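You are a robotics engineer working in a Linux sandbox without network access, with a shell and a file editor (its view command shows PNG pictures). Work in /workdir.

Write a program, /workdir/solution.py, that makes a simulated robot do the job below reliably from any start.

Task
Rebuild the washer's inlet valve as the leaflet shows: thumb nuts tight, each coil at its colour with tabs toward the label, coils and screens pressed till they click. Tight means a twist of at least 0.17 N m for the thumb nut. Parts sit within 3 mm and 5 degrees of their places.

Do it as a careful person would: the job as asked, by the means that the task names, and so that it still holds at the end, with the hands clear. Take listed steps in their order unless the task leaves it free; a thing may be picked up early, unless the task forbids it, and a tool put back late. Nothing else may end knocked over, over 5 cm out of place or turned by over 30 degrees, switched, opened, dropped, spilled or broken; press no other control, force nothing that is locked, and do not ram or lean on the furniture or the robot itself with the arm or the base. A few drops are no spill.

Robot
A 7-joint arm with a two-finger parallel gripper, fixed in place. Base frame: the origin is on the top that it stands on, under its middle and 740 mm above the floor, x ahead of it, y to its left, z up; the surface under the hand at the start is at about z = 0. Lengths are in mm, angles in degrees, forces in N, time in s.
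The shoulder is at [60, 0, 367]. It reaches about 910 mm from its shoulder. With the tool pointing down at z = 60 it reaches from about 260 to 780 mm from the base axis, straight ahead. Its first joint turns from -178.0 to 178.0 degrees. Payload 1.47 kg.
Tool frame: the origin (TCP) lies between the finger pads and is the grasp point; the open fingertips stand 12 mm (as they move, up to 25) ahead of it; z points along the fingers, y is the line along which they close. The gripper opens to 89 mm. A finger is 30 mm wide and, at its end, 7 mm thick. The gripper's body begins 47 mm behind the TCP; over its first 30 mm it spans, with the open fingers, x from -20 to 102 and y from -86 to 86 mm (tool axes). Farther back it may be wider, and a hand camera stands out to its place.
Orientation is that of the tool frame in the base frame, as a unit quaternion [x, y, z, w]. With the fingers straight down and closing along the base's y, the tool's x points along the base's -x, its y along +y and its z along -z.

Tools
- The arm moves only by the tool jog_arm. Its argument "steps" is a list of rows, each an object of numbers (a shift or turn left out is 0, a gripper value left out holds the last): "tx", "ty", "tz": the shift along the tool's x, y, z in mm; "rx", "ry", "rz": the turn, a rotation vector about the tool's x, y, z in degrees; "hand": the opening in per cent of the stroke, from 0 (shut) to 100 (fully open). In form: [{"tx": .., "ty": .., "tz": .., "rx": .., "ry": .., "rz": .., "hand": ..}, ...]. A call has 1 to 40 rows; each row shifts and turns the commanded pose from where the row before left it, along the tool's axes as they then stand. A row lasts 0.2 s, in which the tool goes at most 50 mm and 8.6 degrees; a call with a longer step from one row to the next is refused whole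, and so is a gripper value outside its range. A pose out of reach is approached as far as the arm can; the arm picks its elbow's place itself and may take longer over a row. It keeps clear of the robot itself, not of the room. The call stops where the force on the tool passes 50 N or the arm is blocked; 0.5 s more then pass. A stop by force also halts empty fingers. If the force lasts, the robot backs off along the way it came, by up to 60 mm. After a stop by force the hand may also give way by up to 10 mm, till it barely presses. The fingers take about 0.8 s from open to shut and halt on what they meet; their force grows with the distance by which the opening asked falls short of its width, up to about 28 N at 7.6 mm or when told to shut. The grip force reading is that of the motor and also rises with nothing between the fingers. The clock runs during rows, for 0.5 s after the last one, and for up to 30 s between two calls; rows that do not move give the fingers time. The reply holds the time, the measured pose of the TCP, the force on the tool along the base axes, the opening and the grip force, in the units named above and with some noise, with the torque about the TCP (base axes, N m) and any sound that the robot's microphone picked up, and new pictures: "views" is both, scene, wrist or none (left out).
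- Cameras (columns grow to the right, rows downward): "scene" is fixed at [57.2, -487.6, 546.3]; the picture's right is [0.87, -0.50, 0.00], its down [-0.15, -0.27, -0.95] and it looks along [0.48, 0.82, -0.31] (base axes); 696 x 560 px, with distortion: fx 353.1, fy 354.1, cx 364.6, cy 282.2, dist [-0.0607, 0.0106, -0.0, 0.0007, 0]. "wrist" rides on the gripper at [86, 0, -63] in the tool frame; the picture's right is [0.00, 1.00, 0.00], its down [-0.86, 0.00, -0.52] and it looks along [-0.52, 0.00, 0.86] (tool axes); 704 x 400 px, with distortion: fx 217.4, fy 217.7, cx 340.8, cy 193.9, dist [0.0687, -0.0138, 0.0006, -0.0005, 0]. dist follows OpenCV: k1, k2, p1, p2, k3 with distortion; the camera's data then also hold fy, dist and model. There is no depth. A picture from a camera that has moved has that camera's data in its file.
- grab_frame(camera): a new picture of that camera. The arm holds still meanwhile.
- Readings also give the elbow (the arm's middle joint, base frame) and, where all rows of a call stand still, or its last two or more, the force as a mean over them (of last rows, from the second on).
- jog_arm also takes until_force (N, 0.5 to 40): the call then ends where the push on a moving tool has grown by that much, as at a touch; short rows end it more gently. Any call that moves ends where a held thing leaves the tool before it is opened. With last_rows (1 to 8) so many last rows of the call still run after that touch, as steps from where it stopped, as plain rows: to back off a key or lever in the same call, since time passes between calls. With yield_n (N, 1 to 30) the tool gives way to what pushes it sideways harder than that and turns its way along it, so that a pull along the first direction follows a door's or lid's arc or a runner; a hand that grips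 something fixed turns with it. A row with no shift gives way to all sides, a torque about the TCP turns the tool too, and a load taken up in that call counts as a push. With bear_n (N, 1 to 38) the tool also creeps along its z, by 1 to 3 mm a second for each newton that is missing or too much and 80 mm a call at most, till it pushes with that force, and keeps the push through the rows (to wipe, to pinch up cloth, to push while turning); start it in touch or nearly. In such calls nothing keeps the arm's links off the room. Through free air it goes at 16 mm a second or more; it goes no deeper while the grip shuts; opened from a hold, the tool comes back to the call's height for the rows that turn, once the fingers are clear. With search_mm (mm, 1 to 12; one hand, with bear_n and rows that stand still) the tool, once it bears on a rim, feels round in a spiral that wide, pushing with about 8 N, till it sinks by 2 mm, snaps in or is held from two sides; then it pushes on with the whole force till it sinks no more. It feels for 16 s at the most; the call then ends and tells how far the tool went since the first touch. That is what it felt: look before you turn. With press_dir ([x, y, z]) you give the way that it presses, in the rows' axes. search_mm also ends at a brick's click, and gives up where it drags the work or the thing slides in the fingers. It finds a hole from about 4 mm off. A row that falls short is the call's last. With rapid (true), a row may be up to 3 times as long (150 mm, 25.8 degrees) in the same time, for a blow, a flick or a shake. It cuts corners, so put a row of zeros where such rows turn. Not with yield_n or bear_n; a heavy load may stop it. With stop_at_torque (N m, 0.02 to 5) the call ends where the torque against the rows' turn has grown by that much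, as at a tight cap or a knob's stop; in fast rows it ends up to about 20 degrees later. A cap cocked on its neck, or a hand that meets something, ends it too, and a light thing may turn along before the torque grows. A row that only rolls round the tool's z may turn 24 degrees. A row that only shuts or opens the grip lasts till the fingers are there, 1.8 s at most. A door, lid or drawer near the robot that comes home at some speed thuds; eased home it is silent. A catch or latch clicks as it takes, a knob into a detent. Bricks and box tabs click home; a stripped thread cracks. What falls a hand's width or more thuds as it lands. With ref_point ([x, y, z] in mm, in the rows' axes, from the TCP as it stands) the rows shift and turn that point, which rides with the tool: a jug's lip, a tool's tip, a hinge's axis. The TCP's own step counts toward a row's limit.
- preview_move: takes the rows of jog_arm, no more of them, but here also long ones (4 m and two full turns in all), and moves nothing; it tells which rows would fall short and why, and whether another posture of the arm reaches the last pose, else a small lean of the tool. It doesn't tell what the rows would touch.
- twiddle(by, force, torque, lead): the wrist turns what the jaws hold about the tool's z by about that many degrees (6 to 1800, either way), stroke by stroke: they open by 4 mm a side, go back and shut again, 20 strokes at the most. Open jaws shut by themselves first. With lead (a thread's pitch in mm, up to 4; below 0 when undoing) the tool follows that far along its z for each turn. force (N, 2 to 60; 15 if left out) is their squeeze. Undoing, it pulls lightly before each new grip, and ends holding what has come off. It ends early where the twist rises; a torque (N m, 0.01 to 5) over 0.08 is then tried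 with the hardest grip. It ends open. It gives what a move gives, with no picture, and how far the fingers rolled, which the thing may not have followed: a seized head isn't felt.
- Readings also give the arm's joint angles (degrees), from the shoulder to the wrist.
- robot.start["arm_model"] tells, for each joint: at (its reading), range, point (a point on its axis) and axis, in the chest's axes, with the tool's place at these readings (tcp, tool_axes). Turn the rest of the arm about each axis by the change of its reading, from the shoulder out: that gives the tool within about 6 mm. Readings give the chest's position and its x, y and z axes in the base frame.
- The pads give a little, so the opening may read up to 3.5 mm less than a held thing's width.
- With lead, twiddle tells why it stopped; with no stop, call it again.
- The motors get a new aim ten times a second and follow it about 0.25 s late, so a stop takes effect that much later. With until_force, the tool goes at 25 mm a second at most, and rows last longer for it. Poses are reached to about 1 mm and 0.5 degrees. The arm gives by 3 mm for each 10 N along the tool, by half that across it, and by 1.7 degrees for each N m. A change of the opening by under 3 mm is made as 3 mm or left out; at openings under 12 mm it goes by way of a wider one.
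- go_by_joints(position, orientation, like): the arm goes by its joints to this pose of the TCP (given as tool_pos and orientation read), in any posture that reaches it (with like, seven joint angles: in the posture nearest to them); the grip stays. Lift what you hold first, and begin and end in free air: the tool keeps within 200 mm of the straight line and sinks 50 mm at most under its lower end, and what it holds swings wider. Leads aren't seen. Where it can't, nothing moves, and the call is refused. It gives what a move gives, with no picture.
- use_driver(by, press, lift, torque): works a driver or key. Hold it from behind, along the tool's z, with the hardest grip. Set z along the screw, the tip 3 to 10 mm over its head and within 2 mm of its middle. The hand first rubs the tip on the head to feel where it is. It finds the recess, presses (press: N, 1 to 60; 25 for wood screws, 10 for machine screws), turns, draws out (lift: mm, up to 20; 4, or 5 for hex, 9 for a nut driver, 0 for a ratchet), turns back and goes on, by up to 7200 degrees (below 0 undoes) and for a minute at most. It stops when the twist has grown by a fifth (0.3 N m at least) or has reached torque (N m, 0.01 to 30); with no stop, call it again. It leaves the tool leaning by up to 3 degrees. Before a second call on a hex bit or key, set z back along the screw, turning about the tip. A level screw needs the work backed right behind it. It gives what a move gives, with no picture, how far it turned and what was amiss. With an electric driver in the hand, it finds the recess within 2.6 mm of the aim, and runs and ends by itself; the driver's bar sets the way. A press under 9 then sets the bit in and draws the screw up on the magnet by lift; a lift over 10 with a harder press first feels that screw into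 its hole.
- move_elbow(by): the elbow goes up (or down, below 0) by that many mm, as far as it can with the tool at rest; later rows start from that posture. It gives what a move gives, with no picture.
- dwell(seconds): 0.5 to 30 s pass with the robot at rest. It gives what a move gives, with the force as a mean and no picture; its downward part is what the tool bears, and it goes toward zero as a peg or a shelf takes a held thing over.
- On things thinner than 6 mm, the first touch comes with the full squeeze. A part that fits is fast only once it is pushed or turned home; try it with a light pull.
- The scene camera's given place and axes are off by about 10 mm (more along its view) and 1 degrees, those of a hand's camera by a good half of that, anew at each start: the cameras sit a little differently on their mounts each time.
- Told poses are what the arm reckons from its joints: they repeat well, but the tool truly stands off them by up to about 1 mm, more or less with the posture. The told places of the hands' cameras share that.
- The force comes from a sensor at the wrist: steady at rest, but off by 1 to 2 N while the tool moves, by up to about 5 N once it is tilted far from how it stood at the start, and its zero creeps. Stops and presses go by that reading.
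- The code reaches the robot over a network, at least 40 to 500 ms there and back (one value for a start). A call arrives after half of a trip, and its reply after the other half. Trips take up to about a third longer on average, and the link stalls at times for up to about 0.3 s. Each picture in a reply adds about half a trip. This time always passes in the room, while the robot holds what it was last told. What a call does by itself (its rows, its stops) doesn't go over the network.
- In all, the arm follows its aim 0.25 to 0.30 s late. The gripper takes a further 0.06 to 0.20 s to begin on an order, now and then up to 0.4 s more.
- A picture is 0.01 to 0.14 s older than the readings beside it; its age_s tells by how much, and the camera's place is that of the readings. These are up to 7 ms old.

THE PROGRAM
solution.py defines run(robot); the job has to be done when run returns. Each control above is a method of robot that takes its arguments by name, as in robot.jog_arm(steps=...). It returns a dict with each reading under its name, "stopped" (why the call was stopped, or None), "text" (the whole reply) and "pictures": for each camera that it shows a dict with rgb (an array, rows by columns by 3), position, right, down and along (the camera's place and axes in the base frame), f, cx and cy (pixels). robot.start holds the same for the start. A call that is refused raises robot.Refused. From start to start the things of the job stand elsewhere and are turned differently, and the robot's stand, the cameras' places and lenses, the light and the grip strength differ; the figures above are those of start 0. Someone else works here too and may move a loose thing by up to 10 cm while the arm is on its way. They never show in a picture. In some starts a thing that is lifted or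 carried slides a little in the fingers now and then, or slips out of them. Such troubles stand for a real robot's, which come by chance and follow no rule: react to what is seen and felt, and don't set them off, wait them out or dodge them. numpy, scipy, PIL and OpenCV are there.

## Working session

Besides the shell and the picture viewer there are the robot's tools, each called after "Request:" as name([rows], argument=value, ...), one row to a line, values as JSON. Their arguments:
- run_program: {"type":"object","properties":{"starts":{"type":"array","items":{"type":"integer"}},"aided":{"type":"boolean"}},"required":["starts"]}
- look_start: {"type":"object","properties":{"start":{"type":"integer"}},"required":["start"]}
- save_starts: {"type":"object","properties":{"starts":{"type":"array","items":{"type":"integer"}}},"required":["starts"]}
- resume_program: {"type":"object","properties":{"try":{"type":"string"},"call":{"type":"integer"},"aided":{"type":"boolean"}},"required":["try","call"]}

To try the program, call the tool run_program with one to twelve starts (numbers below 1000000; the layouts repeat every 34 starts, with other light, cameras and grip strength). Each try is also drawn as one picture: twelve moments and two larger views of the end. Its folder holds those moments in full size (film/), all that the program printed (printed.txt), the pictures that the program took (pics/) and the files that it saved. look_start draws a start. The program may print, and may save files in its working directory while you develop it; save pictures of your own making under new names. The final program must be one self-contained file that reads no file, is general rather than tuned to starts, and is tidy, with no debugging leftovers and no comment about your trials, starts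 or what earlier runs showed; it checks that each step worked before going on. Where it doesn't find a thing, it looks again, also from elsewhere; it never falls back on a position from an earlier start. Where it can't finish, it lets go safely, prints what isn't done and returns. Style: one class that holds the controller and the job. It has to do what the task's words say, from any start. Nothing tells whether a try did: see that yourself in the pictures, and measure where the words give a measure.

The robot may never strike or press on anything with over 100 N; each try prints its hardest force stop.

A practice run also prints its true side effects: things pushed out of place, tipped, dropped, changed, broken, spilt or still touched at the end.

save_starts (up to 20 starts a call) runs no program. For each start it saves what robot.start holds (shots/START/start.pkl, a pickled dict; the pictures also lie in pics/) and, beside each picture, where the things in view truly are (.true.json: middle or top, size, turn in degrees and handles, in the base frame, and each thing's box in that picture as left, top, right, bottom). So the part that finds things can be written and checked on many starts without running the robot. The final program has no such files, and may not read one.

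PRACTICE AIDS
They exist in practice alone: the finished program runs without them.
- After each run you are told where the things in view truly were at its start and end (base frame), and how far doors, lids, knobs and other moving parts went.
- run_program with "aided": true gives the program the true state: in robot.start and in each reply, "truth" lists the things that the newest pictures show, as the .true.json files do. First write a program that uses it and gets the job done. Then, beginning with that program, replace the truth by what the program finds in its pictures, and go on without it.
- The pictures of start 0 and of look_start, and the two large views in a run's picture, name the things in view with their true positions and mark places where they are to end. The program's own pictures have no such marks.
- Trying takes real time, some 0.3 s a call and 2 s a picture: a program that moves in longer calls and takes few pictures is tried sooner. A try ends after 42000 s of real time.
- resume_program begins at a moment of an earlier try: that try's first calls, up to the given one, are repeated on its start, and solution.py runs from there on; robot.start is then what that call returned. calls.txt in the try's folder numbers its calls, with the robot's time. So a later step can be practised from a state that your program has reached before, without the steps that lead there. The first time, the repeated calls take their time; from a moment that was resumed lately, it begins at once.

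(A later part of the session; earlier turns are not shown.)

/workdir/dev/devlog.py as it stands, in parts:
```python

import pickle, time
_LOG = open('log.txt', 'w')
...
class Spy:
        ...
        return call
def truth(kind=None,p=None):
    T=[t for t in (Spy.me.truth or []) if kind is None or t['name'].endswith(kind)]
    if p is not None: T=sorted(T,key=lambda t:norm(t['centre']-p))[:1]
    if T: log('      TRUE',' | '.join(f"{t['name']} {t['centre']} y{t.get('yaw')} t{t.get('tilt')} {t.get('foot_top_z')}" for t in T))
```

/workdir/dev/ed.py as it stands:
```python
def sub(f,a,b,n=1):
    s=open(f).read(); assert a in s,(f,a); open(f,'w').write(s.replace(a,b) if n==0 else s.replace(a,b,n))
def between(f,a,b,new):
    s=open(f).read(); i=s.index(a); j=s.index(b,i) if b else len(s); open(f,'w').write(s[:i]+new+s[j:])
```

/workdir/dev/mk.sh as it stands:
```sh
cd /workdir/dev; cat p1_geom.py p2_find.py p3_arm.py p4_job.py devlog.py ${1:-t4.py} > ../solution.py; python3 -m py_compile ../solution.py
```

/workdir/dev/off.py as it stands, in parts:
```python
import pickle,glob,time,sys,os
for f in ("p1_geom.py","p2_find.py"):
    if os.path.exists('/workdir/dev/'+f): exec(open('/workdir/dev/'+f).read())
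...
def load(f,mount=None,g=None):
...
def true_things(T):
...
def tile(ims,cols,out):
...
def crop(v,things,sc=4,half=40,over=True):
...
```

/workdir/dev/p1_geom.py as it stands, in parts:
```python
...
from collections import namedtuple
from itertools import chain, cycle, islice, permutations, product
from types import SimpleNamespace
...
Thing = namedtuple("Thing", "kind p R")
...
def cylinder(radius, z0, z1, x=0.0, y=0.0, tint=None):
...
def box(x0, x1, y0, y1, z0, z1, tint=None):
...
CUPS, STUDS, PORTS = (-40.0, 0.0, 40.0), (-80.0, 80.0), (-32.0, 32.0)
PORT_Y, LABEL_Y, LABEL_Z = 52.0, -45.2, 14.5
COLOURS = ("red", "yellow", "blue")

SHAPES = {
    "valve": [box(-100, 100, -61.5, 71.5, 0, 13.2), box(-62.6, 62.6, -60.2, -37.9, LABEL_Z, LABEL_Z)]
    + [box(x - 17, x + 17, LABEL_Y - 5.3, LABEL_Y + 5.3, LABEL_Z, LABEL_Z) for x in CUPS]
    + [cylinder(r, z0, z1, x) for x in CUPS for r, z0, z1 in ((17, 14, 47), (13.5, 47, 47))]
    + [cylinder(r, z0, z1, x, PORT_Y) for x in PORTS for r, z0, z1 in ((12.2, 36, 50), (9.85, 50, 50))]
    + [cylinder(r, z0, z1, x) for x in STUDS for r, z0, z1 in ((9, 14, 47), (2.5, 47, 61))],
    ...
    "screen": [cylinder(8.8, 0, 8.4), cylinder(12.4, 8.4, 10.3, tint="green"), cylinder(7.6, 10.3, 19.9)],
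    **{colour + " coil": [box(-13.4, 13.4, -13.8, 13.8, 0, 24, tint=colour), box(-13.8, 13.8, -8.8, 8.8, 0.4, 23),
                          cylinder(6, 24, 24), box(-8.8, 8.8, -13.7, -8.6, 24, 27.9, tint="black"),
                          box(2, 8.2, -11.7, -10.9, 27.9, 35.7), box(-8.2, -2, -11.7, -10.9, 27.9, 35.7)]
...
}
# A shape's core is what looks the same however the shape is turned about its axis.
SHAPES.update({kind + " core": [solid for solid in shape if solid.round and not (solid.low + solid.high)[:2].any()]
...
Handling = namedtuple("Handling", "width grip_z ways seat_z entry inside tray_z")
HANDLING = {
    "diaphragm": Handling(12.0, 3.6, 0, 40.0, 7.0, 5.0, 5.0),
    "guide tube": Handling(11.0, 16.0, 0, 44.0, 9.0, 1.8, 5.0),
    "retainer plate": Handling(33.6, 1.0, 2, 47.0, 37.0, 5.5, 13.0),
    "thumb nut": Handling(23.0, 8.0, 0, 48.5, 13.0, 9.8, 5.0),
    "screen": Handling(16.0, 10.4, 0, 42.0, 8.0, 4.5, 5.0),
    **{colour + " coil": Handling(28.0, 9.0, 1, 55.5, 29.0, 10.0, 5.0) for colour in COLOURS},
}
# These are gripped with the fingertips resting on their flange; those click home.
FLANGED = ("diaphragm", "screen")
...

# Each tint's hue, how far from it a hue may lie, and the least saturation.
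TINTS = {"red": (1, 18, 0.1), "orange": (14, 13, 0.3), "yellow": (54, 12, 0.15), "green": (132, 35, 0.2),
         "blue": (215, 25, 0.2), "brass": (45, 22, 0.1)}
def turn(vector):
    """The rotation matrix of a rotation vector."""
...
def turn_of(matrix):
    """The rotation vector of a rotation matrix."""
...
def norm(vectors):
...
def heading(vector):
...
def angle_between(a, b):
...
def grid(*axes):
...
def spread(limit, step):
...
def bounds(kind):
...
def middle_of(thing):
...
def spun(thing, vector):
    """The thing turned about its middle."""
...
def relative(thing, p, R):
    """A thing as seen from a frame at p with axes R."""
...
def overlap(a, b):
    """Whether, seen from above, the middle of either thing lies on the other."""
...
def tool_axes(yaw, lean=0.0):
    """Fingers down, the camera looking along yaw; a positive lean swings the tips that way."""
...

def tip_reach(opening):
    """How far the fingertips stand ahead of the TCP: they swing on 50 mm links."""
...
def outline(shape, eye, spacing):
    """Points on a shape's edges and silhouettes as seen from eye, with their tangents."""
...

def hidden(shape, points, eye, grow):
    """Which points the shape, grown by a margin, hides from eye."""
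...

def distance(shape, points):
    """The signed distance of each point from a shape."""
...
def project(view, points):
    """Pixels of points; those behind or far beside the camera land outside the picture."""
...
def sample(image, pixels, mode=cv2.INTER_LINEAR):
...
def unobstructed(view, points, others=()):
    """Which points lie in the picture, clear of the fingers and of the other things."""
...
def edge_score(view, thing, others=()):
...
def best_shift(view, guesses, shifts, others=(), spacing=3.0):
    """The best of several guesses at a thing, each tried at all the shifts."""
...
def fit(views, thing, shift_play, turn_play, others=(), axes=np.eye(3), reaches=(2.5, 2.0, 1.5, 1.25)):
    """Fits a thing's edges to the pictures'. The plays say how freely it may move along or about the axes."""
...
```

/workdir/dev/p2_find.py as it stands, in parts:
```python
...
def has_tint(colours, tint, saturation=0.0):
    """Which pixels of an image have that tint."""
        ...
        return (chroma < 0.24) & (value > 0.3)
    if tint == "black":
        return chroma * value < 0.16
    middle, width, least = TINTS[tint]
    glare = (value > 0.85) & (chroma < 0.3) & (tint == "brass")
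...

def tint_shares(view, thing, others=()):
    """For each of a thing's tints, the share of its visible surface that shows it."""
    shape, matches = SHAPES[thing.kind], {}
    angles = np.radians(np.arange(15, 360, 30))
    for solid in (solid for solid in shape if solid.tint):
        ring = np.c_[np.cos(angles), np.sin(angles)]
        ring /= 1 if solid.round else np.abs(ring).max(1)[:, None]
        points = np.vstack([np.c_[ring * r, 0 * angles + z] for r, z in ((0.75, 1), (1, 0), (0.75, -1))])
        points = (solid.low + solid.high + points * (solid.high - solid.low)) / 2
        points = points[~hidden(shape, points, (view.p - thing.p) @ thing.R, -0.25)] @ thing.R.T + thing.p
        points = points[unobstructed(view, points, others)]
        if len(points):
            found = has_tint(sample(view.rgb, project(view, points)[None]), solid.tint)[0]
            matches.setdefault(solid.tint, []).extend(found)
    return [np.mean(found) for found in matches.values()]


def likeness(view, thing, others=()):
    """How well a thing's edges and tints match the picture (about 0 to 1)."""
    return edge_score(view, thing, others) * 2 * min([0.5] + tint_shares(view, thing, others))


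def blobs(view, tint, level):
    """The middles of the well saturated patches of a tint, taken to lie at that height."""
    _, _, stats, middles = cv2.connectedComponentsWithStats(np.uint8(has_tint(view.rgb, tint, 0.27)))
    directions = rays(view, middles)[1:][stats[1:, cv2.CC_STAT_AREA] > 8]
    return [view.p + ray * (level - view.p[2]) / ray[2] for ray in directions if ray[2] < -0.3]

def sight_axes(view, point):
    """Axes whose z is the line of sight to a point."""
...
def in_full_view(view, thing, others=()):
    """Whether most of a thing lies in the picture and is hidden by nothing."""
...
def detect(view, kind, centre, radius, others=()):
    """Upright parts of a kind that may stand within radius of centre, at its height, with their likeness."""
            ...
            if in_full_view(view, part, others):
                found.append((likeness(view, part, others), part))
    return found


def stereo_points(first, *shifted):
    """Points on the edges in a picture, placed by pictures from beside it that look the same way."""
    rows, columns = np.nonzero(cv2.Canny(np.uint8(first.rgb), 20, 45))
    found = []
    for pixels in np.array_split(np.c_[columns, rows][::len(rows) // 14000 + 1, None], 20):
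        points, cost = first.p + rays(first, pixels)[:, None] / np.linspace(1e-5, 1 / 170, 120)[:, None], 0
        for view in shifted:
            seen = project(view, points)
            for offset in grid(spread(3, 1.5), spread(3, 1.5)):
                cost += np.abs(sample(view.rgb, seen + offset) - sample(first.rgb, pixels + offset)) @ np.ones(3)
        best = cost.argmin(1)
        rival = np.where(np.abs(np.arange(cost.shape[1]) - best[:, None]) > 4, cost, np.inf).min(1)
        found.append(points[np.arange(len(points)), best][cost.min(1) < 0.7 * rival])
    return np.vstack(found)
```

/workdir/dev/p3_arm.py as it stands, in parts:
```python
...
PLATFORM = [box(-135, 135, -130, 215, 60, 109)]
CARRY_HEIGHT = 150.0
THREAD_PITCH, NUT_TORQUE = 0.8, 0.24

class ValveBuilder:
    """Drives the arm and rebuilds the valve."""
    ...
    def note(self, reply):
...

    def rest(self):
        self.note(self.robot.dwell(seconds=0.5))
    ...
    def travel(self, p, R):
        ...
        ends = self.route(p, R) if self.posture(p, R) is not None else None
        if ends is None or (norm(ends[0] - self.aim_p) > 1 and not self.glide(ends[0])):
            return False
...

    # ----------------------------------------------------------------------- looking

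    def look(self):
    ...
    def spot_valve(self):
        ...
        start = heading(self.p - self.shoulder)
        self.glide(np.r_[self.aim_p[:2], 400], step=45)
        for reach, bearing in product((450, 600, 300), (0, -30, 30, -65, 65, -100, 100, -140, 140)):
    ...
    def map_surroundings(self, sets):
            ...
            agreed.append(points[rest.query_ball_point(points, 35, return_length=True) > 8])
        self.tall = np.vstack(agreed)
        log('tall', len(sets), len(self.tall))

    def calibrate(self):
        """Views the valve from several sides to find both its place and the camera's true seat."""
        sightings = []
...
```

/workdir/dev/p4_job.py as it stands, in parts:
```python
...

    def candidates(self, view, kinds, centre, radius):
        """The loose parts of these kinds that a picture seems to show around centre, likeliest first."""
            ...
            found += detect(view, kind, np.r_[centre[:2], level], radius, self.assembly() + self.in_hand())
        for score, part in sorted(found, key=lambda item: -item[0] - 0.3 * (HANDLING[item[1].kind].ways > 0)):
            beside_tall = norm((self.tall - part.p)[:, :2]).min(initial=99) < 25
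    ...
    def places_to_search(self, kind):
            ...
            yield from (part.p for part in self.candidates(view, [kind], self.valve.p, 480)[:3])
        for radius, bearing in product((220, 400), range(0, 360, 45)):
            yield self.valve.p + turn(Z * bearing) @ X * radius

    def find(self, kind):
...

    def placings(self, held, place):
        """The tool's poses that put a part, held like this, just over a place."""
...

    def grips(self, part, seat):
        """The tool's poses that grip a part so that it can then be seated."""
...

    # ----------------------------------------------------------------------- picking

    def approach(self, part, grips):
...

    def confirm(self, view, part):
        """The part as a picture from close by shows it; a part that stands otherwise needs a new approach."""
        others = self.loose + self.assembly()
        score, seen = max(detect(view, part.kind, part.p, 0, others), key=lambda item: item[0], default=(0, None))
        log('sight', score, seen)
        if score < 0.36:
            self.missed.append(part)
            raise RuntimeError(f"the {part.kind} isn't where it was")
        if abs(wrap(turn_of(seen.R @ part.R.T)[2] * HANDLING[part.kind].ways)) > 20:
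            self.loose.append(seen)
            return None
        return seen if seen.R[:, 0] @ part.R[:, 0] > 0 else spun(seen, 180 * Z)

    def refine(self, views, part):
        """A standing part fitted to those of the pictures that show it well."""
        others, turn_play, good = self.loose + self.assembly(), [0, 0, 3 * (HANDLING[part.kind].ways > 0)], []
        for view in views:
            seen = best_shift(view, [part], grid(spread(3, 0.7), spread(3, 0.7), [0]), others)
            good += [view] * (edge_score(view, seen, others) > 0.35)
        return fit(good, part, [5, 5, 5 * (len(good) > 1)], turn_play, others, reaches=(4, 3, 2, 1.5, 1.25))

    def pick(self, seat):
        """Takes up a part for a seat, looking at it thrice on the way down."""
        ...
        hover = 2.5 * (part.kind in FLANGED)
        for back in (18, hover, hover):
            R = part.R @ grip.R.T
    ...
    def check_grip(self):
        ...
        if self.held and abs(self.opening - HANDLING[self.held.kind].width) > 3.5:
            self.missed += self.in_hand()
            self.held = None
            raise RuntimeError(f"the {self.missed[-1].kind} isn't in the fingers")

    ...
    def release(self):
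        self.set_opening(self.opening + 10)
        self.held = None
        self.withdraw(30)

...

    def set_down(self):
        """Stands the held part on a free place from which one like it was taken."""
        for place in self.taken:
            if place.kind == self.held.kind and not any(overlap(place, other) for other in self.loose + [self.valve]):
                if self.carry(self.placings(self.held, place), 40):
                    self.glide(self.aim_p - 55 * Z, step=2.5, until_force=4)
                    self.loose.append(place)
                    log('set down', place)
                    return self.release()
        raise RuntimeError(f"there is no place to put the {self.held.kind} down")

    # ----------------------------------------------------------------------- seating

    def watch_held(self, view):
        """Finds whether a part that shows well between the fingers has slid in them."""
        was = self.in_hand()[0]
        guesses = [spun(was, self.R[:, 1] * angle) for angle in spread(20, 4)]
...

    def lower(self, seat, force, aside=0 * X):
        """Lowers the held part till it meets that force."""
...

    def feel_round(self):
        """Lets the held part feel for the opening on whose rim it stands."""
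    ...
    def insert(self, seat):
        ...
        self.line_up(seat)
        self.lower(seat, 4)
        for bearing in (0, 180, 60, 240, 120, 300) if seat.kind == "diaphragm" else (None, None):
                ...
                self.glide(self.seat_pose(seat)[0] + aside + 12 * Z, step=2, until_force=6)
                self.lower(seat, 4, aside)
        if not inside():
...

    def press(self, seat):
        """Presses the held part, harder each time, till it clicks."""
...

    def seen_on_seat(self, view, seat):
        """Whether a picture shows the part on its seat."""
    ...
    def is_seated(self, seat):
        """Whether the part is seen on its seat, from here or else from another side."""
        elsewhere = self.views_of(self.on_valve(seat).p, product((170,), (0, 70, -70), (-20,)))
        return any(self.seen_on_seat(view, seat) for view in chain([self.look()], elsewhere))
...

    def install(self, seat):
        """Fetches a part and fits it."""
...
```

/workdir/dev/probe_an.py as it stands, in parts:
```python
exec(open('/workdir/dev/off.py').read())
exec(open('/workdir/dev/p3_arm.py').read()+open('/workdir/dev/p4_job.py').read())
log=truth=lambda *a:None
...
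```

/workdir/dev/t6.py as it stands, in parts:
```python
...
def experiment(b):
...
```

```bash
cd /workdir/dev; cp p4_job.py p4_v2.py; cat > e1.py <<'E'
from ed import *
# --- tints
sub('p2_find.py','''    if tint == "black":
        return chroma * value < 0.16
''','')
between('p2_find.py','def tint_shares','def blobs','''def tint_shares(view, thing, others=()):
    """For each of a thing's tints, the share of its visible surface that shows it. Black is duller than the rest."""
    shape, shares, vivid = SHAPES[thing.kind], [], np.inf
    angles = np.radians(np.arange(15, 360, 30))
    for solid in (solid for solid in shape if solid.tint):
        ring = np.c_[np.cos(angles), np.sin(angles)]
        ring /= 1 if solid.round else np.abs(ring).max(1)[:, None]
        points = np.vstack([np.c_[ring * r, 0 * angles + z] for r, z in ((0.75, 1), (1, 0), (0.75, -1))])
        points = (solid.low + solid.high + points * (solid.high - solid.low)) / 2
        points = points[~hidden(shape, points, (view.p - thing.p) @ thing.R, -0.25)] @ thing.R.T + thing.p
        points = points[unobstructed(view, points, others)]
        if len(points):
            colours = sample(view.rgb, project(view, points)[None])
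            if solid.tint == "black":
                shares.append(0.35 + 0.3 * np.mean(np.ptp(colours, axis=2) < 0.6 * vivid))
            else:
                shares.append(has_tint(colours, solid.tint).mean())
                vivid = np.percentile(np.ptp(colours, axis=2), 75)
    return shares


def likeness(view, thing, others=()):
    """How well a thing's edges and tints match the picture (about 0 to 1)."""
    return edge_score(view, thing, others) * 2 * min([0.5] + tint_shares(view, thing, others))


''')
sub('p2_find.py','''                found.append((likeness(view, part, others), part))
    return found
''','''                found.append((likeness(view, part, others), part))
                if kind == "retainer plate":
                    part = match_askew(view, part)
                    found.append((likeness(view, part, others) - 0.1, part))
    return found


def match_askew(view, plate):
    """The plate fitted to a picture in case it lies off its rests, or with one end on something."""
    sight = plate.p - view.p
    guesses = [spun(plate, plate.R[:, 1] * pitch) for pitch in spread(12, 3)]
    plate = best_shift(view, guesses, np.outer(spread(14, 2), sight / sight[2]))
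    return fit([view], plate, [3, 3, 3], [0, 3, 3], axes=plate.R)


def fallen_poses(kind, spot):
    """A coil on each of its sides and on its tabs, its body over a spot."""
    for pitch, roll, height in ((90, 0, 13.8), (90, 90, 13.8), (90, 180, 13.8), (90, 270, 13.8), (155, 270, 16.7)):
        R = turn(Y * pitch) @ turn(Z * roll)
        yield Thing(kind, spot + height * Z - 12 * R[:, 2], R)


def detect_fallen(views, kind, centre, others=()):
    """The fallen coil near centre, at its height, that best fits the pictures, with its likeness."""
    found, spots, shifts = [], [], grid(spread(14, 2), spread(14, 2), [0])
    for blob in sorted(blobs(views[0], SHAPES[kind][0].tint, centre[2] + 20), key=lambda p: norm(p - centre)):
        spot = Thing(kind, blob - 20 * Z, np.eye(3))
        if not any(overlap(spot, other) for other in spots + list(others)):
            spots.append(spot)
    for pose in chain(*(fallen_poses(kind, spot.p) for spot in spots[:3])):
        for yaws in np.arange(0, 360, 10).reshape(4, -1):
            coil = best_shift(views[0], [spun(pose, Z * yaw) for yaw in yaws], shifts)
            coil = fit(views, coil, [3, 3, 3], [0, 0, 5], others, reaches=(4, 3, 2, 1.5))
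            found.append((np.mean([likeness(view, coil, others) for view in views]), coil))
    found.sort(key=lambda item: -item[0])  # dev
    log('fallen', found[:4])
    return max(found, key=lambda item: item[0], default=(0, None))
''')
sub('p1_geom.py','cylinder(6, 24, 24), box(-8.8, 8.8, -13.7, -8.6, 24, 27.9, tint="black"),','cylinder(6, 0, 0), cylinder(6, 24, 24), box(-8.8, 8.8, -13.7, -8.6, 24, 27.9, tint="black"),')
sub('p2_find.py','''    return np.vstack(found)
''','''    return np.vstack(found)


def leaflet_through(points, level):
    """Points all over the leaflet and its stand, wherever it may be, given some on its leaning face."""
    def misfit(yaw):
        feet = (points @ turn(Z * yaw))[:, 0] - (points[:, 2] - level) / LEAFLET_SLOPE
        return np.abs(feet - np.median(feet)), np.median(feet)

    yaw = min(range(360), key=lambda each: np.median(misfit(each)[0]))
    errors, foot = misfit(yaw)
    left, right = np.percentile((points @ turn(Z * yaw))[errors <= 3 * np.median(errors), 1], [2, 98])
    width, depth, height = LEAFLET_SIZE
    y, z = grid(np.arange(min(left, right - width), max(right, left + width), 15), np.linspace(60, height, 15)).T
    return np.vstack([np.c_[foot + x, y, z + level] for x in (z / LEAFLET_SLOPE, depth + 0 * z)]) @ turn(Z * yaw).T
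''')
sub('p1_geom.py','COLOURS = ("red"','LEAFLET_SIZE, LEAFLET_SLOPE = (420.0, 193.0, 265.0), 1.7\nCOLOURS = ("red"')
sub('p3_arm.py','''        self.tall = np.vstack(agreed)
''','''        self.tall = np.vstack(agreed)
        face = self.tall[self.tall[:, 2] > self.valve.p[2] + 90]
        if len(face) > 50:
            self.tall = np.vstack([self.tall, leaflet_through(face, self.valve.p[2])])
''')
between('p3_arm.py','''        if ends is None or (norm''','''
    # ----------------------------------------------------------------------- looking''','''        if ends is None:
            return False
        arrived = ((norm(ends[0] - self.aim_p) < 1 or self.glide(ends[0])) and self.swing(ends[1], R)
                   and (norm(p - ends[1]) < 0.1 or self.glide(p, step=20)))
        if not arrived and re.search("passed its limit|blocked", str(self.reply["stopped"])):
            self.glide(np.r_[self.aim_p[:2], SAFE_HEIGHT], step=5, until_force=8)
        return arrived
''')
sub('p3_arm.py','CARRY_HEIGHT = 150.0','CARRY_HEIGHT, SAFE_HEIGHT = 150.0, 400.0')
sub('p3_arm.py','np.r_[self.aim_p[:2], 400]','np.r_[self.aim_p[:2], SAFE_HEIGHT]')
E
python3 e1.py; cat > q.py <<'E'
exec(open('/workdir/dev/off.py').read())
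def log(*a): print([(round(float(s),2),t.p.round(),round(angle_between(t.R[:,2],Z)),round(heading(t.R[:,2])),t.R[2,:2].round()) for s,t in a[1]])
r='/workdir/runs/017_start102'
for ns in ((546,),(550,),(550,552),(546,550,552)):
    vs=[load(f'{r}/v{n:04d}.pkl') for n in ns]; V=Thing(*vs[0].st['valve']); t0=time.time()
    s,c=detect_fallen(vs,'blue coil',np.array([732,212,V.p[2]+5]),[V]); print(time.time()-t0,middle_of(c))
tile([crop(v,[c],6,30) for v in vs],3,'/tmp/c.png')
for t in fallen_poses('red coil',0*Z): print((outline(SHAPES['red coil'],1e3*X,1)[0]@t.R.T+t.p)[:,2].min())
for n in (228,291,418,434):
    v=load(f'/workdir/runs/017_start111/v{n:04d}.pkl'); V=Thing(*v.st['valve'])
    print(n,[(round(float(s),2),round(heading(p.R[:,0]))) for s,p in detect(v,'yellow coil',np.array([692.5,66.5,V.p[2]+5]),0,[V])])
for r in sorted(glob.glob('/workdir/runs/01[237]_*')):
    fs=sorted(glob.glob(r+'/v*.pkl')); st=pickle.load(open(fs[-1],'rb'))[1]; T=st['tall'].astype(float); z0=st['valve'][1][2]
    F=T[T[:,2]>z0+90]; P=leaflet_through(F,z0); parts=true_things(pickle.load(open(r+'/truth0.pkl','rb')))
    print(r[-3:],len(F),len(P)//30*15,'nearest part %.0f'%min(norm((P-t.p)[:,:2]).min() for t in parts),'| ',end='')
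E
python3 q.py
```

```text
[(0.69, array([747., 199.,   9.]), 90, 74, array([-1.,  0.])), (0.63, array([754., 222.,   9.]), 90, -106, array([1., 0.])), (0.62, array([754., 222.,   9.]), 90, -107, array([-1., -0.])), (0.58, array([747., 199.,   9.]), 90, 74, array([ 1., -0.]))]
2.6104493141174316 [752.35 215.92   8.98]
[(0.62, array([754., 222.,   7.]), 90, -107, array([-1., -0.])), (0.62, array([754., 222.,   7.]), 90, -107, array([1., 0.])), (0.59, array([747., 199.,   6.]), 90, 73, array([ 1., -0.])), (0.54, array([753., 222.,   7.]), 90, -106, array([-0.,  1.]))]
0.9578843116760254 [748.56 204.43   7.33]
[(0.62, array([753., 221.,   6.]), 90, -106, array([-1., -0.])), (0.62, array([753., 222.,   6.]), 90, -106, array([1., 0.])), (0.59, array([747., 199.,   5.]), 90, 73, array([ 1., -0.])), (0.55, array([753., 222.,   6.]), 90, -106, array([-0.,  1.]))]
1.3099901676177979 [748.42 204.37   6.41]
[(0.63, array([754., 222.,   8.]), 90, -106, array([-1., -0.])), (0.63, array([754., 222.,   8.]), 90, -106, array([1., 0.])), (0.59, array([747., 199.,   8.]), 90, 74, array([-1.,  0.])), (0.59, array([747., 199.,   7.]), 90, 73, array([ 1., -0.]))]
4.603312015533447 [748.77 204.58   8.19]
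0.0
0.0
-1.7763568394002505e-15
-1.7763568394002505e-15
-0.17295549979498048
228 []
291 []
418 []
434 [(0.44, 77), (0.38, 166), (0.38, -102), (0.65, -13)]
t37 878 585 nearest part 87 | t41 1288 450 nearest part 130 | t45 1046 450 nearest part 97 | t48 2616 435 nearest part 137 | t52 1510 480 nearest part 156 | t56 2226 480 nearest part 132 | t62 988 480 nearest part 116 | t64 1086 615 nearest part 135 | 101 1121 645 nearest part 132 | 102 1541 435 nearest part 132 | 103 1763 435 nearest part 132 | 104 2214 450 nearest part 103 | 105 568 630 nearest part 88 | 106 1193 480 nearest part 107 | 107 969 450 nearest part 155 | 102 1591 435 nearest part 132 | 103 1712 435 nearest part 134 | 106 1173 480 nearest part 108 | 107 1004 450 nearest part 156 | 109 1956 465 nearest part 129 | 110 1561 450 nearest part 106 | 111 857 510 nearest part 126 | 120 1620 465 nearest part 157 | 
```

View /tmp/c.png

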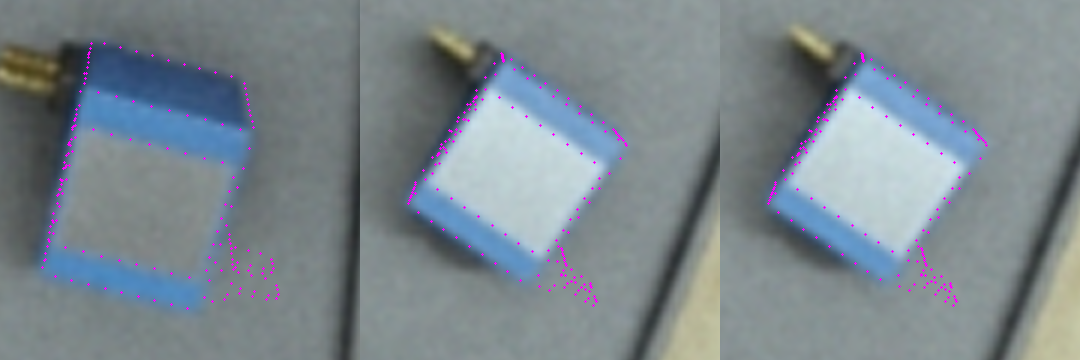

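```bash
cd /workdir/dev; cat > e1.py <<'E'
from ed import *
sub('p2_find.py','''            found.append((np.mean([likeness(view, coil, others) for view in views]), coil))
''','''            tabs, body = coil._replace(kind="coil tabs"), coil._replace(kind="coil body")
            scores = [2 * likeness(view, coil, others) + edge_score(view, tabs, [body]) for view in views]
            found.append((np.mean(scores) / 3, coil))
''')
between('p1_geom.py','''    **{colour + " coil": [box(-13.4''','''# A shape's core''','''    "coil body": [box(-13.4, 13.4, -13.8, 13.8, 0, 24)],
    "coil tabs": [box(-8.8, 8.8, -13.7, -8.6, 24, 27.9, tint="black"),
                  box(2, 8.2, -11.7, -10.9, 27.9, 35.7), box(-8.2, -2, -11.7, -10.9, 27.9, 35.7)],
}
SHAPES.update({colour + " coil": [SHAPES["coil body"][0]._replace(tint=colour), box(-13.8, 13.8, -8.8, 8.8, 0.4, 23),
                                  cylinder(6, 0, 0), cylinder(6, 24, 24), *SHAPES["coil tabs"]] for colour in COLOURS})
''')
E
python3 e1.py; sed -i '/^for t in fallen_poses/,$d' q.py; python3 q.py
```

```text
[(0.6, array([747., 199.,   9.]), 90, 74, array([-1.,  0.])), (0.51, array([764., 205.,   8.]), 90, 164, array([0., 1.])), (0.41, array([754., 222.,   9.]), 90, -107, array([-1., -0.])), (0.41, array([754., 222.,   9.]), 90, -106, array([1., 0.]))]
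2.824969530105591 [752.35 215.92   8.98]
[(0.47, array([756., 207.,  23.]), 155, 163, array([-0., -0.])), (0.46, array([754., 219.,  23.]), 155, -108, array([ 0., -0.])), (0.44, array([747., 199.,   6.]), 90, 73, array([ 1., -0.])), (0.41, array([754., 222.,   7.]), 90, -107, array([-1., -0.]))]
1.1011416912078857 [748.83 208.76   6.4 ]
[(0.47, array([756., 206.,  22.]), 155, 163, array([-0., -0.])), (0.46, array([754., 219.,  23.]), 155, -108, array([ 0., -0.])), (0.43, array([747., 199.,   5.]), 90, 73, array([ 1., -0.])), (0.41, array([753., 221.,   6.]), 90, -106, array([-1., -0.]))]
1.4489614963531494 [748.7  208.73   5.41]
[(0.44, array([747., 199.,   8.]), 90, 74, array([-1.,  0.])), (0.44, array([754., 208.,  27.]), 155, 164, array([-0., -0.])), (0.42, array([747., 199.,   7.]), 90, 73, array([ 1., -0.])), (0.42, array([754., 222.,   8.]), 90, -106, array([-1., -0.]))]
5.016690492630005 [751.93 215.9    7.53]
```

```bash
cd /workdir/dev; cat > e1.py <<'E'
from ed import *
between('p1_geom.py','def hidden(','def distance(','''def crossing(solid, points, eye, grow):
    """Where the lines from points (0) to eye (1) enter and leave a solid that is grown by a margin."""
    sight = eye - points
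    sight[np.abs(sight) < 1e-9] = 1e-9
    a, b = (solid.low - grow - points) / sight, (solid.high + grow - points) / sight
    enter, leave = np.minimum(a, b), np.maximum(a, b)
    if solid.round:
        radius = (solid.high[0] - solid.low[0]) / 2 + grow
        offset = (points - (solid.low + solid.high) / 2)[:, :2]
        square, mixed = (sight[:, :2] ** 2).sum(1), (offset * sight[:, :2]).sum(1)
        root = np.sqrt(np.maximum(mixed ** 2 - square * ((offset ** 2).sum(1) - radius ** 2), 0))
        enter[:, :2], leave[:, :2] = ((-mixed - root) / square)[:, None], ((-mixed + root) / square)[:, None]
    return np.maximum(enter.max(1), 0), np.minimum(leave.min(1), 1)


def hidden(shape, points, eye, grow):
    """Which points the shape, grown by a margin, hides from eye."""
    result = np.zeros(len(points), bool)
    for solid in shape:
        if solid.low[2] < solid.high[2]:
            result |= np.less(*crossing(solid, points, eye, grow))
    return result


''')
between('p2_find.py','def detect_fallen(','def stereo_points(','''def unexplained(view, thing, centre):
    """How much the colours around centre still vary once they are sorted by which of the thing's solids shows."""
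    points = view.p + 2 * (centre + grid(spread(32, 1), spread(32, 1), [0]) @ sight_axes(view, centre).T - view.p)
    points = points[unobstructed(view, points)]
    spans = [crossing(solid, (points - thing.p) @ thing.R, (view.p - thing.p) @ thing.R, 0.01 * i)
             for i, solid in enumerate(SHAPES[thing.kind])]
    labels = np.argmax([np.zeros(len(points))] + [leave * (enter < leave) for enter, leave in spans], 0)
    colours = sample(view.rgb, project(view, points)[None])[0]
    return sum(norm(colours[labels == i] - np.median(colours[labels == i], 0)).sum() for i in set(labels))


def match_fallen(views, kind, spot):
    """The fallen coil near a spot that best fits the pictures."""
    found = []
    for pose, yaws in product(fallen_poses(kind, spot), np.arange(0, 360, 10).reshape(4, -1)):
        coil = best_shift(views[0], [spun(pose, Z * yaw) for yaw in yaws], grid(spread(15, 1.5), spread(15, 1.5), [0]))
        found.append(fit(views, coil, [3, 3, 3], [0, 0, 5], reaches=(4, 3, 2, 1.5)))
    centre = middle_of(max(found, key=lambda coil: edge_score(views[0], coil)))
    log('fallen', sorted(((sum(unexplained(view, coil, centre) for view in views), coil) for coil in found), key=lambda a: a[0])[:4])
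    return min(found, key=lambda coil: sum(unexplained(view, coil, centre) for view in views))


''')
E
python3 e1.py; sed -i "s/s,c=detect_fallen(vs,'blue coil',np.array(\[732,212,V.p\[2\]+5\]),\[V\])/c=match_fallen(vs,'blue coil',np.array([742,212,V.p[2]+5]))/" q.py; python3 q.py
```

```text
[(72927.23, array([748., 199.,   9.]), 90, 74, array([0., 1.])), (74464.19, array([748., 199.,   9.]), 90, 74, array([-0., -1.])), (75171.88, array([747., 199.,   9.]), 90, 74, array([-1.,  0.])), (78470.21, array([747., 199.,   8.]), 90, 74, array([ 1., -0.]))]
1.651221513748169 [752.45 215.86   8.92]
[(106267.52, array([747., 199.,   6.]), 90, 73, array([ 1., -0.])), (106956.38, array([747., 199.,   6.]), 90, 74, array([-1.,  0.])), (108827.74, array([754., 222.,   7.]), 90, -106, array([-1., -0.])), (108881.58, array([754., 222.,   7.]), 90, -107, array([1., 0.]))]
1.6470234394073486 [751.85 215.76   6.43]
[(213439.97, array([747., 199.,   5.]), 90, 73, array([ 1., -0.])), (214761.59, array([746., 199.,   5.]), 90, 74, array([-1.,  0.])), (218778.28, array([753., 222.,   6.]), 90, -106, array([-1., -0.])), (218793.41, array([753., 221.,   6.]), 90, -107, array([1., 0.]))]
2.2225852012634277 [751.69 215.69   5.25]
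[(232795.28, array([747., 199.,   7.]), 90, 74, array([-1.,  0.])), (235120.5, array([747., 199.,   7.]), 90, 73, array([ 1., -0.])), (243106.19, array([754., 222.,   8.]), 90, -106, array([1., 0.])), (243959.66, array([754., 222.,   8.]), 90, -106, array([-1., -0.]))]
2.8682260513305664 [751.91 215.91   7.39]
```

```bash
cd /workdir/dev; cat > e1.py <<'E'
from ed import *
F='p2_find.py'
between(F,'def fallen_poses','def unexplained','''def resting_poses(kind, spot):
    """A coil on its base, on each of its sides and on its tabs, its body over a spot."""
    for pitch, roll, height in [(0, 0, 12), (155, 270, 16.7)] + [(90, roll, 13.8) for roll in range(0, 360, 90)]:
        R = turn(Y * pitch) @ turn(Z * roll)
        yield Thing(kind, spot + height * Z - 12 * R[:, 2], R)


''')
between(F,'def match_fallen','def stereo_points','''def detect_dropped(view, kind, centre, radius, others=()):
    """Like detect, for a coil that may lie any way up; gives only the likeliest."""
    spots, found, shifts = [], [], grid(spread(15, 1.5), spread(15, 1.5), [0])
    for blob in sorted(blobs(view, SHAPES[kind][0].tint, centre[2] + 18), key=lambda point: norm(point - centre)):
        spot = Thing(kind, blob - 18 * Z, np.eye(3))
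        if norm(spot.p - centre) < radius + 35 and not any(overlap(spot, other) for other in spots + list(others)):
            spots.append(spot)
    for spot in spots[:4]:
        coils = [best_shift(view, [spun(pose, Z * yaw) for yaw in yaws], shifts)
                 for pose in resting_poses(kind, spot.p) for yaws in np.arange(0, 360, 10).reshape(4, -1)]
        coils = [fit([view], coil, [3, 3, 1], [0, 0, 5], reaches=(4, 3, 2, 1.5)) for coil in coils]
        middle = middle_of(max(coils, key=lambda each: edge_score(view, each)))
        coil = min(coils, key=lambda each: unexplained(view, each, middle) * (2 - edge_score(view, each)))
        if in_full_view(view, coil, others):
            found.append((edge_score(view, coil, others) - 0.08, coil))
    return sorted(found, key=lambda item: -item[0])[:1]


''')
F='p1_geom.py'
sub(F,'COLOURS = ("red", "yellow", "blue")\n','COLOURS = ("red", "yellow", "blue")\nCOILS = tuple(colour + " coil" for colour in COLOURS)\n')
sub(F,'**{colour + " coil": Handling(28.0, 9.0, 1, 55.5, 29.0, 10.0, 5.0) for colour in COLOURS},','**dict.fromkeys(COILS, Handling(28.0, 9.0, 1, 55.5, 29.0, 10.0, 5.0)),')
between(F,'# These are gripped','\n# Each tint','''# These are gripped with the fingertips resting on their flange.
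FLANGED = ("diaphragm", "screen")
# These are pressed home: the fingers' opening for it, and the point on the part that lies between their tips.
PRESSED = {"screen": (18.5, np.array([0, 0, 10.3])), **dict.fromkeys(COILS, (15.0, np.array([0, 8.5, 24])))}
# The leans of the tool at which the wrist and the camera stay off the table.
LEANS = np.arange(-58, 31, 4)
''')
sub(F,'def tip_reach(','''def righting_lean(held_axes):
    """The lean of the tool that brings a part, held with these axes, nearest to upright."""
    return max(range(LEANS[0], LEANS[-1] + 1), key=lambda lean: (tool_axes(0, lean) @ held_axes)[2, 2])


def tip_reach(''')
F='p4_job.py'
between(F,'    def candidates(','        for score, part in sorted(found','''    def sightings(self, view, kind, centre, radius, others):
        """What looks like that kind of part around centre. A coil that has gone missing may have fallen over."""
        dropped = kind in COILS and any(part.kind == kind for part in self.missed)
        return (detect_dropped if dropped else detect)(view, kind, centre, radius, others)

    def candidates(self, view, kinds, centre, radius):
        """The loose parts of these kinds that a picture seems to show around centre, likeliest first."""
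        found, kept = [], []
        for kind in kinds:
            level = self.valve.p[2] + HANDLING[kind].tray_z
            found += self.sightings(view, kind, np.r_[centre[:2], level], radius, self.assembly() + self.in_hand())
''')
sub(F,'''        for radius, bearing in product((220, 400), range(0, 360, 45)):
            yield self.valve.p + turn(Z * bearing) @ X * radius
''','''        for radius, bearing in product((220, 330), range(0, 360, 45)):
            yield self.valve.p + turn(Z * bearing) @ X * radius
''')
between(F,'    def placings(','    def grips(','''    def placings(self, held, place, ways=None):
        """The tool's poses that put a part, held like this, just over a place, turned in any of so many ways."""
        ways = ways or HANDLING[place.kind].ways or 12
        axes = [turn(Z * 360 * i / ways) @ place.R @ held.R.T for i in range(ways)]
        return self.ranked([(place.p + 8 * Z - R @ held.p, R, 0) for R in axes], HANDLING[place.kind].width + 10)

''')
sub(F,'''    # ----------------------------------------------------------------------- picking
''','''    def righting_grips(self, coil):
        """The tool's poses that grip a fallen coil, first those from which it can be turned upright."""
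        poses = []
        for flip, lean in product((0, 180), LEANS):
            R = tool_axes(heading(coil.R[:, 2]) + flip, lean)
            after = tool_axes(0, righting_lean(R.T @ coil.R))
            depth = min((15 * abs(axes[2, 0]) - 9) / axes[2, 2] for axes in (R, after))
            p = coil.p + 12 * coil.R[:, 2] + R[:, 2] * (depth - tip_reach(HANDLING[coil.kind].width))
            poses.append((p, R, 2 * max(10, angle_between(after @ R.T @ coil.R[:, 2], Z))))
        return self.ranked(poses, HANDLING[coil.kind].width + 16)

    # ----------------------------------------------------------------------- picking
''')
between(F,'    def confirm(','    def refine(','''    def confirm(self, view, part):
        """The part as a picture from close by shows it; None if it lies otherwise and needs a new approach."""
        floor = (grid(*np.transpose(bounds(part.kind))) @ part.R.T + part.p)[:, 2].min()
        found = self.sightings(view, part.kind, np.r_[part.p[:2], floor], 0, self.loose + self.assembly())
        score, seen = max(found, key=lambda item: item[0], default=(0, None))
        mistaken = part.kind not in COILS and any(overlap(coil, part) for coil in self.candidates(view, COILS, part.p, 0))
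        log('sight', score, seen, mistaken)
        if score < 0.38 or mistaken:
            self.missed.append(part)
            raise RuntimeError(f"the {part.kind} isn't where it was")
        ways = HANDLING[part.kind].ways or 36
        twins = [spun(seen, seen.R[:, 2] * 360 * i / ways) for i in range(ways)]
        seen = min(twins, key=lambda twin: norm(turn_of(twin.R @ part.R.T)))
        if norm(turn_of(seen.R @ part.R.T)) > 12:
            self.loose.append(seen)
            return None
        return seen

''')
sub(F,'"""A standing part fitted to','"""A part fitted to')
between(F,'    def pick(','        for back in (18','''    def fetch(self, seat):
        """Takes up a part for a seat. One that has fallen over is first stood up."""
        for _ in range(6):
            known = self.find(seat.kind)
            self.loose = [other for other in self.loose if other is not known]
            fallen = known.R[2, 2] < 0.5
            grip = self.approach(known, self.righting_grips(known) if fallen else self.grips(known, seat))
            view = self.look()
            if part := self.confirm(view, known):
                self.pick(part, grip, [view])
                if not fallen:
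                    return
                self.set_down()
        raise RuntimeError(f"the {seat.kind} can't be taken up the right way round")

    def pick(self, part, grip, views):
        """Grips and lifts the part before the hand, looking at it twice more on the way down."""
        handling, hover = HANDLING[part.kind], 2.5 * (part.kind in FLANGED)
''')
sub(F,'''            self.missed += self.in_hand()
            self.held = None
''','''            self.missed += self.in_hand()
            self.release()
''')
sub(F,'''        self.set_opening(self.opening + 10)
        self.held = None
''','''        self.set_opening(max(self.opening, HANDLING[self.held.kind].width) + 10)
        self.held = None
''')
between(F,'    def set_down(','    # ----------------------------------------------------------------------- seating','''    def set_down(self):
        """Puts the held part, as upright as the hand can turn it, on a free place from which a part was taken."""
        kind, plate = self.held.kind, "retainer plate"
        axes = tool_axes(0, righting_lean(self.held.R)) @ self.held.R
        for spot in sorted(self.taken, key=lambda part: abs(norm(part.p - self.shoulder) - EASY_REACH)):
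            if (spot.kind == plate) != (kind == plate) or any(overlap(spot, other) for other in self.loose + [self.valve]):
                continue
            place = Thing(kind, np.r_[spot.p[:2], self.valve.p[2] + HANDLING[kind].tray_z], axes)
            if self.carry(self.placings(self.held, spot) if kind == plate else self.placings(self.held, place, 12), 40):
                self.glide(self.aim_p - 60 * Z, step=2.5, until_force=4)
                self.missed += self.in_hand()
                log('set down', self.missed[-1]); self.look()
                return self.release()
        raise RuntimeError(f"there is no place to put the {kind} down")

''')
between(F,'    def lower(','    def feel_round','''    def lower(self, seat, aside=0 * X):
        """Lowers the held part till it touches."""
        p, R = self.seat_pose(seat)
        self.glide(p + aside - 4 * Z, R, step=1.5, until_force=4)
        log('lower', self.p - p, self.reply['force'], self.reply.get('heard'))
        self.check_grip()

''')
sub(F,'self.lower(seat, 4)','self.lower(seat)'); sub(F,'self.lower(seat, 4, aside)','self.lower(seat, aside)')
between(F,'    def press(','    def seen_on_seat','''    def descend_to(self, p, R):
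        """Brings the empty hand down to a pose at the valve, going by a picture; says whether it got there."""
        pose = relative(Thing("tool", p, R), self.valve.p, self.valve.R)
        for _ in range(3):
            _, p, R = self.on_valve(pose)
            if self.travel(p + 30 * Z, R) and self.watch_valve(self.look()):
                _, p, R = self.on_valve(pose)
                return self.glide(p, R, step=4, until_force=4) or norm(self.p - p) < 3
            self.regain_valve()
        return False

    def press(self, seat):
        """Presses the part on a seat down with both fingertips, harder each time; says whether it clicked."""
        opening, between_tips = PRESSED[seat.kind]
        p = self.on_valve(seat).p + self.valve.R @ between_tips + tip_reach(opening) * Z
        yaws = heading(self.valve.R[:, 1]) + np.arange(0, 360, 180 if seat.kind in COILS else 30)
        self.set_opening(opening)
        for _, R in islice(self.ranked([(p + 5 * Z, tool_axes(yaw), 0) for yaw in yaws], opening), 2):
            if not self.clicked and self.descend_to(p + 6 * Z, R):
                above = self.aim_p
                for force in (20, 30, 40):
                    if not self.clicked:
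                        self.glide(above - (9 + 0.4 * force) * Z, R, step=1.5, until_force=force)
                        log('press', force, self.p - p, self.reply['force'], self.reply.get('heard'))
                self.glide(above + 5 * Z, R, step=5)
                self.withdraw(20)
        return self.clicked

    def tighten(self, seat):
        """Runs the nut that stands on its stud down; says whether it came tight."""
        p, obstacles = self.grip_point(self.on_valve(seat), tool_axes(0)) + 5.5 * Z, self.obstacles()
        facing, tight = heading(self.shoulder - p), False

        def merit(roll):
            room = [self.clearance(obstacles, p + 10 * Z, tool_axes(facing + roll - swept), 31)
                    for swept in range(0, 211, 15)]
            return min(*room, 4) - 0.01 * abs(roll - 80)

        if self.descend_to(p, tool_axes(facing + max(range(0, 161, 20), key=merit))):
            for torque in NUT_TORQUES:
                reply = self.note(self.robot.twiddle(by=1080, lead=THREAD_PITCH, torque=torque, force=15))
                log('twiddle', reply['stopped'], reply.get('fingers rolled'), self.p - p, reply.get('heard'))
                self.adopt_pose()
                if tight := "torque asked" in str(reply["stopped"]):
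                    break
        self.withdraw(30)
        return tight

''')
sub(F,'''        elsewhere = self.views_of(self.on_valve(seat).p''','''        self.set_opening(HANDLING[seat.kind].width + 16)
        elsewhere = self.views_of(self.on_valve(seat).p''')
between(F,'    def install(',None,'''    def survey(self):
        """Finds the valve and what is around it; gives the seats in the order in which they are filled."""
        self.spot_valve()
        sets = self.stereo_sets()
        self.map_surroundings(sets)
        self.calibrate()
        self.map_surroundings(sets)
        places = [(kind, x, 0) for kind in ("diaphragm", "guide tube") for x in CUPS] + [("retainer plate", 0, 0)]
        places += [("thumb nut", x, 0) for x in STUDS] + [("screen", x, PORT_Y) for x in PORTS]
        places += [(colour + " coil", x, 0) for colour, x in zip(self.read_label(), CUPS)]
        return [Thing(kind, np.array([x, y, HANDLING[kind].seat_z]), np.eye(3)) for kind, x, y in places]

    def install(self, seat):
        """Fetches a part, fits it and makes it fast."""
        self.fetch(seat)
        self.insert(seat)
        self.release()
        fast = self.tighten(seat) if seat.kind == "thumb nut" else seat.kind not in PRESSED or self.press(seat)
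        if not self.is_seated(seat):
            self.loose.append(self.on_valve(seat))
            raise RuntimeError(f"the {seat.kind} isn't on its seat")
        self.fitted.append(seat)
        if not fast:
            print(f"Not done: a {seat.kind} is on its seat, but didn't click or come tight.")

    def free_hand(self):
        """Draws back from a mishap and puts down what is held."""
        if not self.withdraw(45) and self.held:
            self.loose += self.in_hand()
            self.release()
        if self.held:
            self.set_down()

    def fill(self, seat):
        """Fills a seat, taking stock and starting over after each mishap."""
        for attempt in range(ATTEMPTS):
            try:
                log('=====', seat.kind, seat.p[0], time.process_time())
                if attempt:
                    self.free_hand()
                    self.take_stock(self.p)
                return self.install(seat)
            except (RuntimeError, self.robot.Refused) as trouble:
                print(f"Trouble: {trouble}.")
                log('TROUBLE', trouble); self.look()
        raise RuntimeError(f"the {seat.kind} can't be fitted")

    def rebuild(self):
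        """Does the whole job, and ends with the hand empty and clear."""
        seats, troubles = [], (RuntimeError, LookupError, self.robot.Refused)
        try:
            seats = self.survey()
            self.experiment(seats)  # dev
            for seat in seats:
                self.fill(seat)
        except troubles as trouble:
            log('GAVE UP', traceback.format_exc())
            left = ", ".join(seat.kind for seat in seats[len(self.fitted):]) or "all parts"
            print(f"Not done, as {trouble}. Still to be fitted: {left}.")
        with suppress(*troubles):
            self.free_hand()
            self.withdraw(60)
''')
sub('p1_geom.py','from itertools','from contextlib import suppress\nfrom itertools')
sub('p3_arm.py','THREAD_PITCH, NUT_TORQUE = 0.8, 0.24','''THREAD_PITCH = 0.8
# The twist (N m) asked of each run of three turns; it is less at last, in case the fingers slip on the nut.
NUT_TORQUES = (0.24, 0.24, 0.24, 0.24, 0.21, 0.19)
ATTEMPTS = 8''')
sub('p3_arm.py','CARRY_HEIGHT, SAFE_HEIGHT = 150.0, 400.0','CARRY_HEIGHT, SAFE_HEIGHT, EASY_REACH = 150.0, 400.0, 580.0')
between('p3_arm.py','    def rest(self):','    # ------','')
sub('devlog.py','import pickle, time','import pickle, time, traceback')
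open('t4.py','w').write('''def truth(kind=None,p=None):
    T=[t for t in (Spy.me.truth or []) if kind is None or t['name'].endswith(kind)]
    if p is not None: T=sorted(T,key=lambda t:norm(t['centre']-p))[:1]
    if T: log('      TRUE',' | '.join(f"{t['name']} {t['centre']} y{t.get('yaw')} t{t.get('tilt')} {t.get('foot_top_z')}" for t in T))
ValveBuilder.experiment=lambda b,seats:None
def run(robot):
    robot=Spy(robot); Spy.me=robot; b=ValveBuilder(robot); Spy.job=b
    pickle.dump(robot.start.get('truth'),open('truth0.pkl','wb'))
    b.rebuild()
''')
E
python3 e1.py; grep -n "rest()" p*.py | grep -v _v | grep -v old; sh mk.sh; python3 -m pyflakes ../solution.py 2>&1 | head; cat t6.py | head -20
cat > q.py <<'E'
exec(open('/workdir/dev/off.py').read())
r='/workdir/runs/017_start102'
for n in (546,550,558,560,562):
    v=load(f'{r}/v{n:04d}.pkl'); V=Thing(*v.st['valve']); t0=time.time()
    for k,c in (('blue coil',(733,212)),('red coil',(640,480)),('yellow coil',(733,100))):
        print(n,k,[(round(float(s),2),middle_of(t).round(),round(angle_between(t.R[:,2],Z)),round(heading(t.R[:,2]))) for s,t in detect_dropped(v,k,np.r_[c,V.p[2]+5],170,[V])],round(time.time()-t0))
r='/workdir/runs/017_start111'
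for n in (291,434):
    v=load(f'{r}/v{n:04d}.pkl'); V=Thing(*v.st['valve']); t0=time.time()
    for k in COILS:
        print(n,k,[(round(float(s),2),middle_of(t).round(),round(angle_between(t.R[:,2],Z)),round(heading(t.R[:,0]))) for s,t in detect_dropped(v,k,np.r_[750,100,V.p[2]+5],170,[V])],round(time.time()-t0))
E
python3 q.py
```

```text
python3.13: No module named pyflakes
ValveBuilder.experiment=lambda b:None
def run(robot):
    robot=Spy(robot); Spy.me=robot; b=ValveBuilder(robot); Spy.job=b
    pickle.dump(robot.start.get('truth'),open('truth0.pkl','wb'))
    try: b.rebuild()
    except LookupError as e:
        log('GAVE UP',e); print('GAVE UP',e)
        if type(e) is not LookupError: raise
def experiment(b):
    seat=Thing('diaphragm',np.array([0,0,40.]),np.eye(3))
    for lean,off in ((0,0),(6,0),(12,9),(18,9),(24,9),(24,11),(24,13),(-24,9),(-24,11),(-24,13),(18,7),(12,0)):
        def grips(part,seat):
            for d in (0,0,0,30,30,30,-30,-30,-30):
                R=tool_axes(heading(b.shoulder-part.p)+d,lean); yield b.grip_point(part,R,off),R
        b.grips=grips; log('EXP',lean,off)
        try:
            b.pick(seat); home=b.taken[-1]; b.look(); log('UP',b.opening,b.in_hand()[0]); truth('diaphragm',b.p)
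            p=b.aim_p; b.glide(p+60*Z,step=40); b.glide(p+60*Z+40*Y,step=40); b.glide(p+60*Z,step=40); b.glide(home.p+12*Z-b.aim_R@b.held.p,step=20)
            b.look(); log('SHAKEN',b.opening,b.in_hand()[0]); truth('diaphragm',b.p)
            b.glide(b.aim_p-16*Z,step=1.5,until_force=4); b.look(); log('DOWN',b.opening,b.in_hand()[0]); truth('diaphragm',b.p)
546 blue coil [(0.61, array([752., 216.,   9.]), 90, 74)] 2
546 red coil [(0.2, array([653., 520.,   9.]), 90, -81)] 4
546 yellow coil [(0.39, array([751., 212.,  14.]), 0, -138)] 7
550 blue coil [(0.54, array([749., 204.,   9.]), 90, -106)] 2Traceback (most recent call last):
  File "/workdir/dev/q.py", line 6, in <module>
    print(n,k,[(round(float(s),2),middle_of(t).round(),round(angle_between(t.R[:,2],Z)),round(heading(t.R[:,2]))) for s,t in detect_dropped(v,k,np.r_[c,V.p[2]+5],170,[V])],round(time.time()-t0))
                                                                                                                             ~~~~~~~~~~~~~~^^^^^^^^^^^^^^^^^^^^^^^^^^^^^^^
  File "<string>", line 146, in detect_dropped
  File "<string>", line 146, in <lambda>
  File "<string>", line 130, in unexplained
  File "<string>", line 296, in sample
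cv2.error: OpenCV(4.12.0) /io/opencv/modules/imgproc/src/imgwarp.cpp:1703: error: (-215:Assertion failed) !_map1.empty() in function 'remap'
```

```bash
cd /workdir/dev; cat > e1.py <<'E'
from ed import *
F='p2_find.py'
sub(F,'''        middle = middle_of(max(coils, key=lambda each: edge_score(view, each)))
        coil = min(coils, key=lambda each: unexplained(view, each, middle) * (2 - edge_score(view, each)))
        if in_full_view(view, coil, others):
            found.append((edge_score(view, coil, others) - 0.08, coil))
''','''        coils = sorted(coils, key=lambda coil: -edge_score(view, coil))[:16]
        if in_full_view(view, coils[0], others) and min(tint_shares(view, coils[0]), default=0) > 0.2:
            best = min(coils, key=lambda coil: unexplained(view, coil, middle_of(coils[0])))
            found.append((edge_score(view, coils[0], others) - 0.08, best))
''')
E
python3 e1.py; python3 q.py
```

```text
546 blue coil [(0.61, array([753., 216.,   9.]), 90, 74)] 2
546 red coil [(0.2, array([644., 502.,   9.]), 90, 13)] 3
546 yellow coil [] 6
550 blue coil [(0.54, array([752., 216.,   9.]), 90, 73)] 2
550 red coil [(0.16, array([654., 468.,   9.]), 90, -111)] 4
550 yellow coil [] 5
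558 blue coil [(0.55, array([752., 217.,  10.]), 90, 72)] 2
558 red coil [(0.16, array([638., 498.,   9.]), 90, -21)] 3
558 yellow coil [] 3
560 blue coil [(0.43, array([746., 210.,  10.]), 90, 165)] 2
560 red coil [(0.17, array([631., 455.,   9.]), 90, 81)] 3
560 yellow coil [] 5
562 blue coil [(0.56, array([754., 213.,   9.]), 90, -18)] 2
562 red coil [(0.13, array([662., 519.,  10.]), 90, 22)] 7
562 yellow coil [] 8
291 red coil [(0.5, array([818.,  34.,  15.]), 0, 78)] 3
291 yellow coil [(0.22, array([740., 118.,  11.]), 90, -140)] 7
291 blue coil [(0.54, array([756.,  50.,  15.]), 0, 78)] 8
434 red coil [] 0
434 yellow coil [(0.57, array([693.,  66.,  15.]), 0, -12)] 2
434 blue coil [(0.48, array([756.,  50.,  15.]), 0, -16)] 3
```

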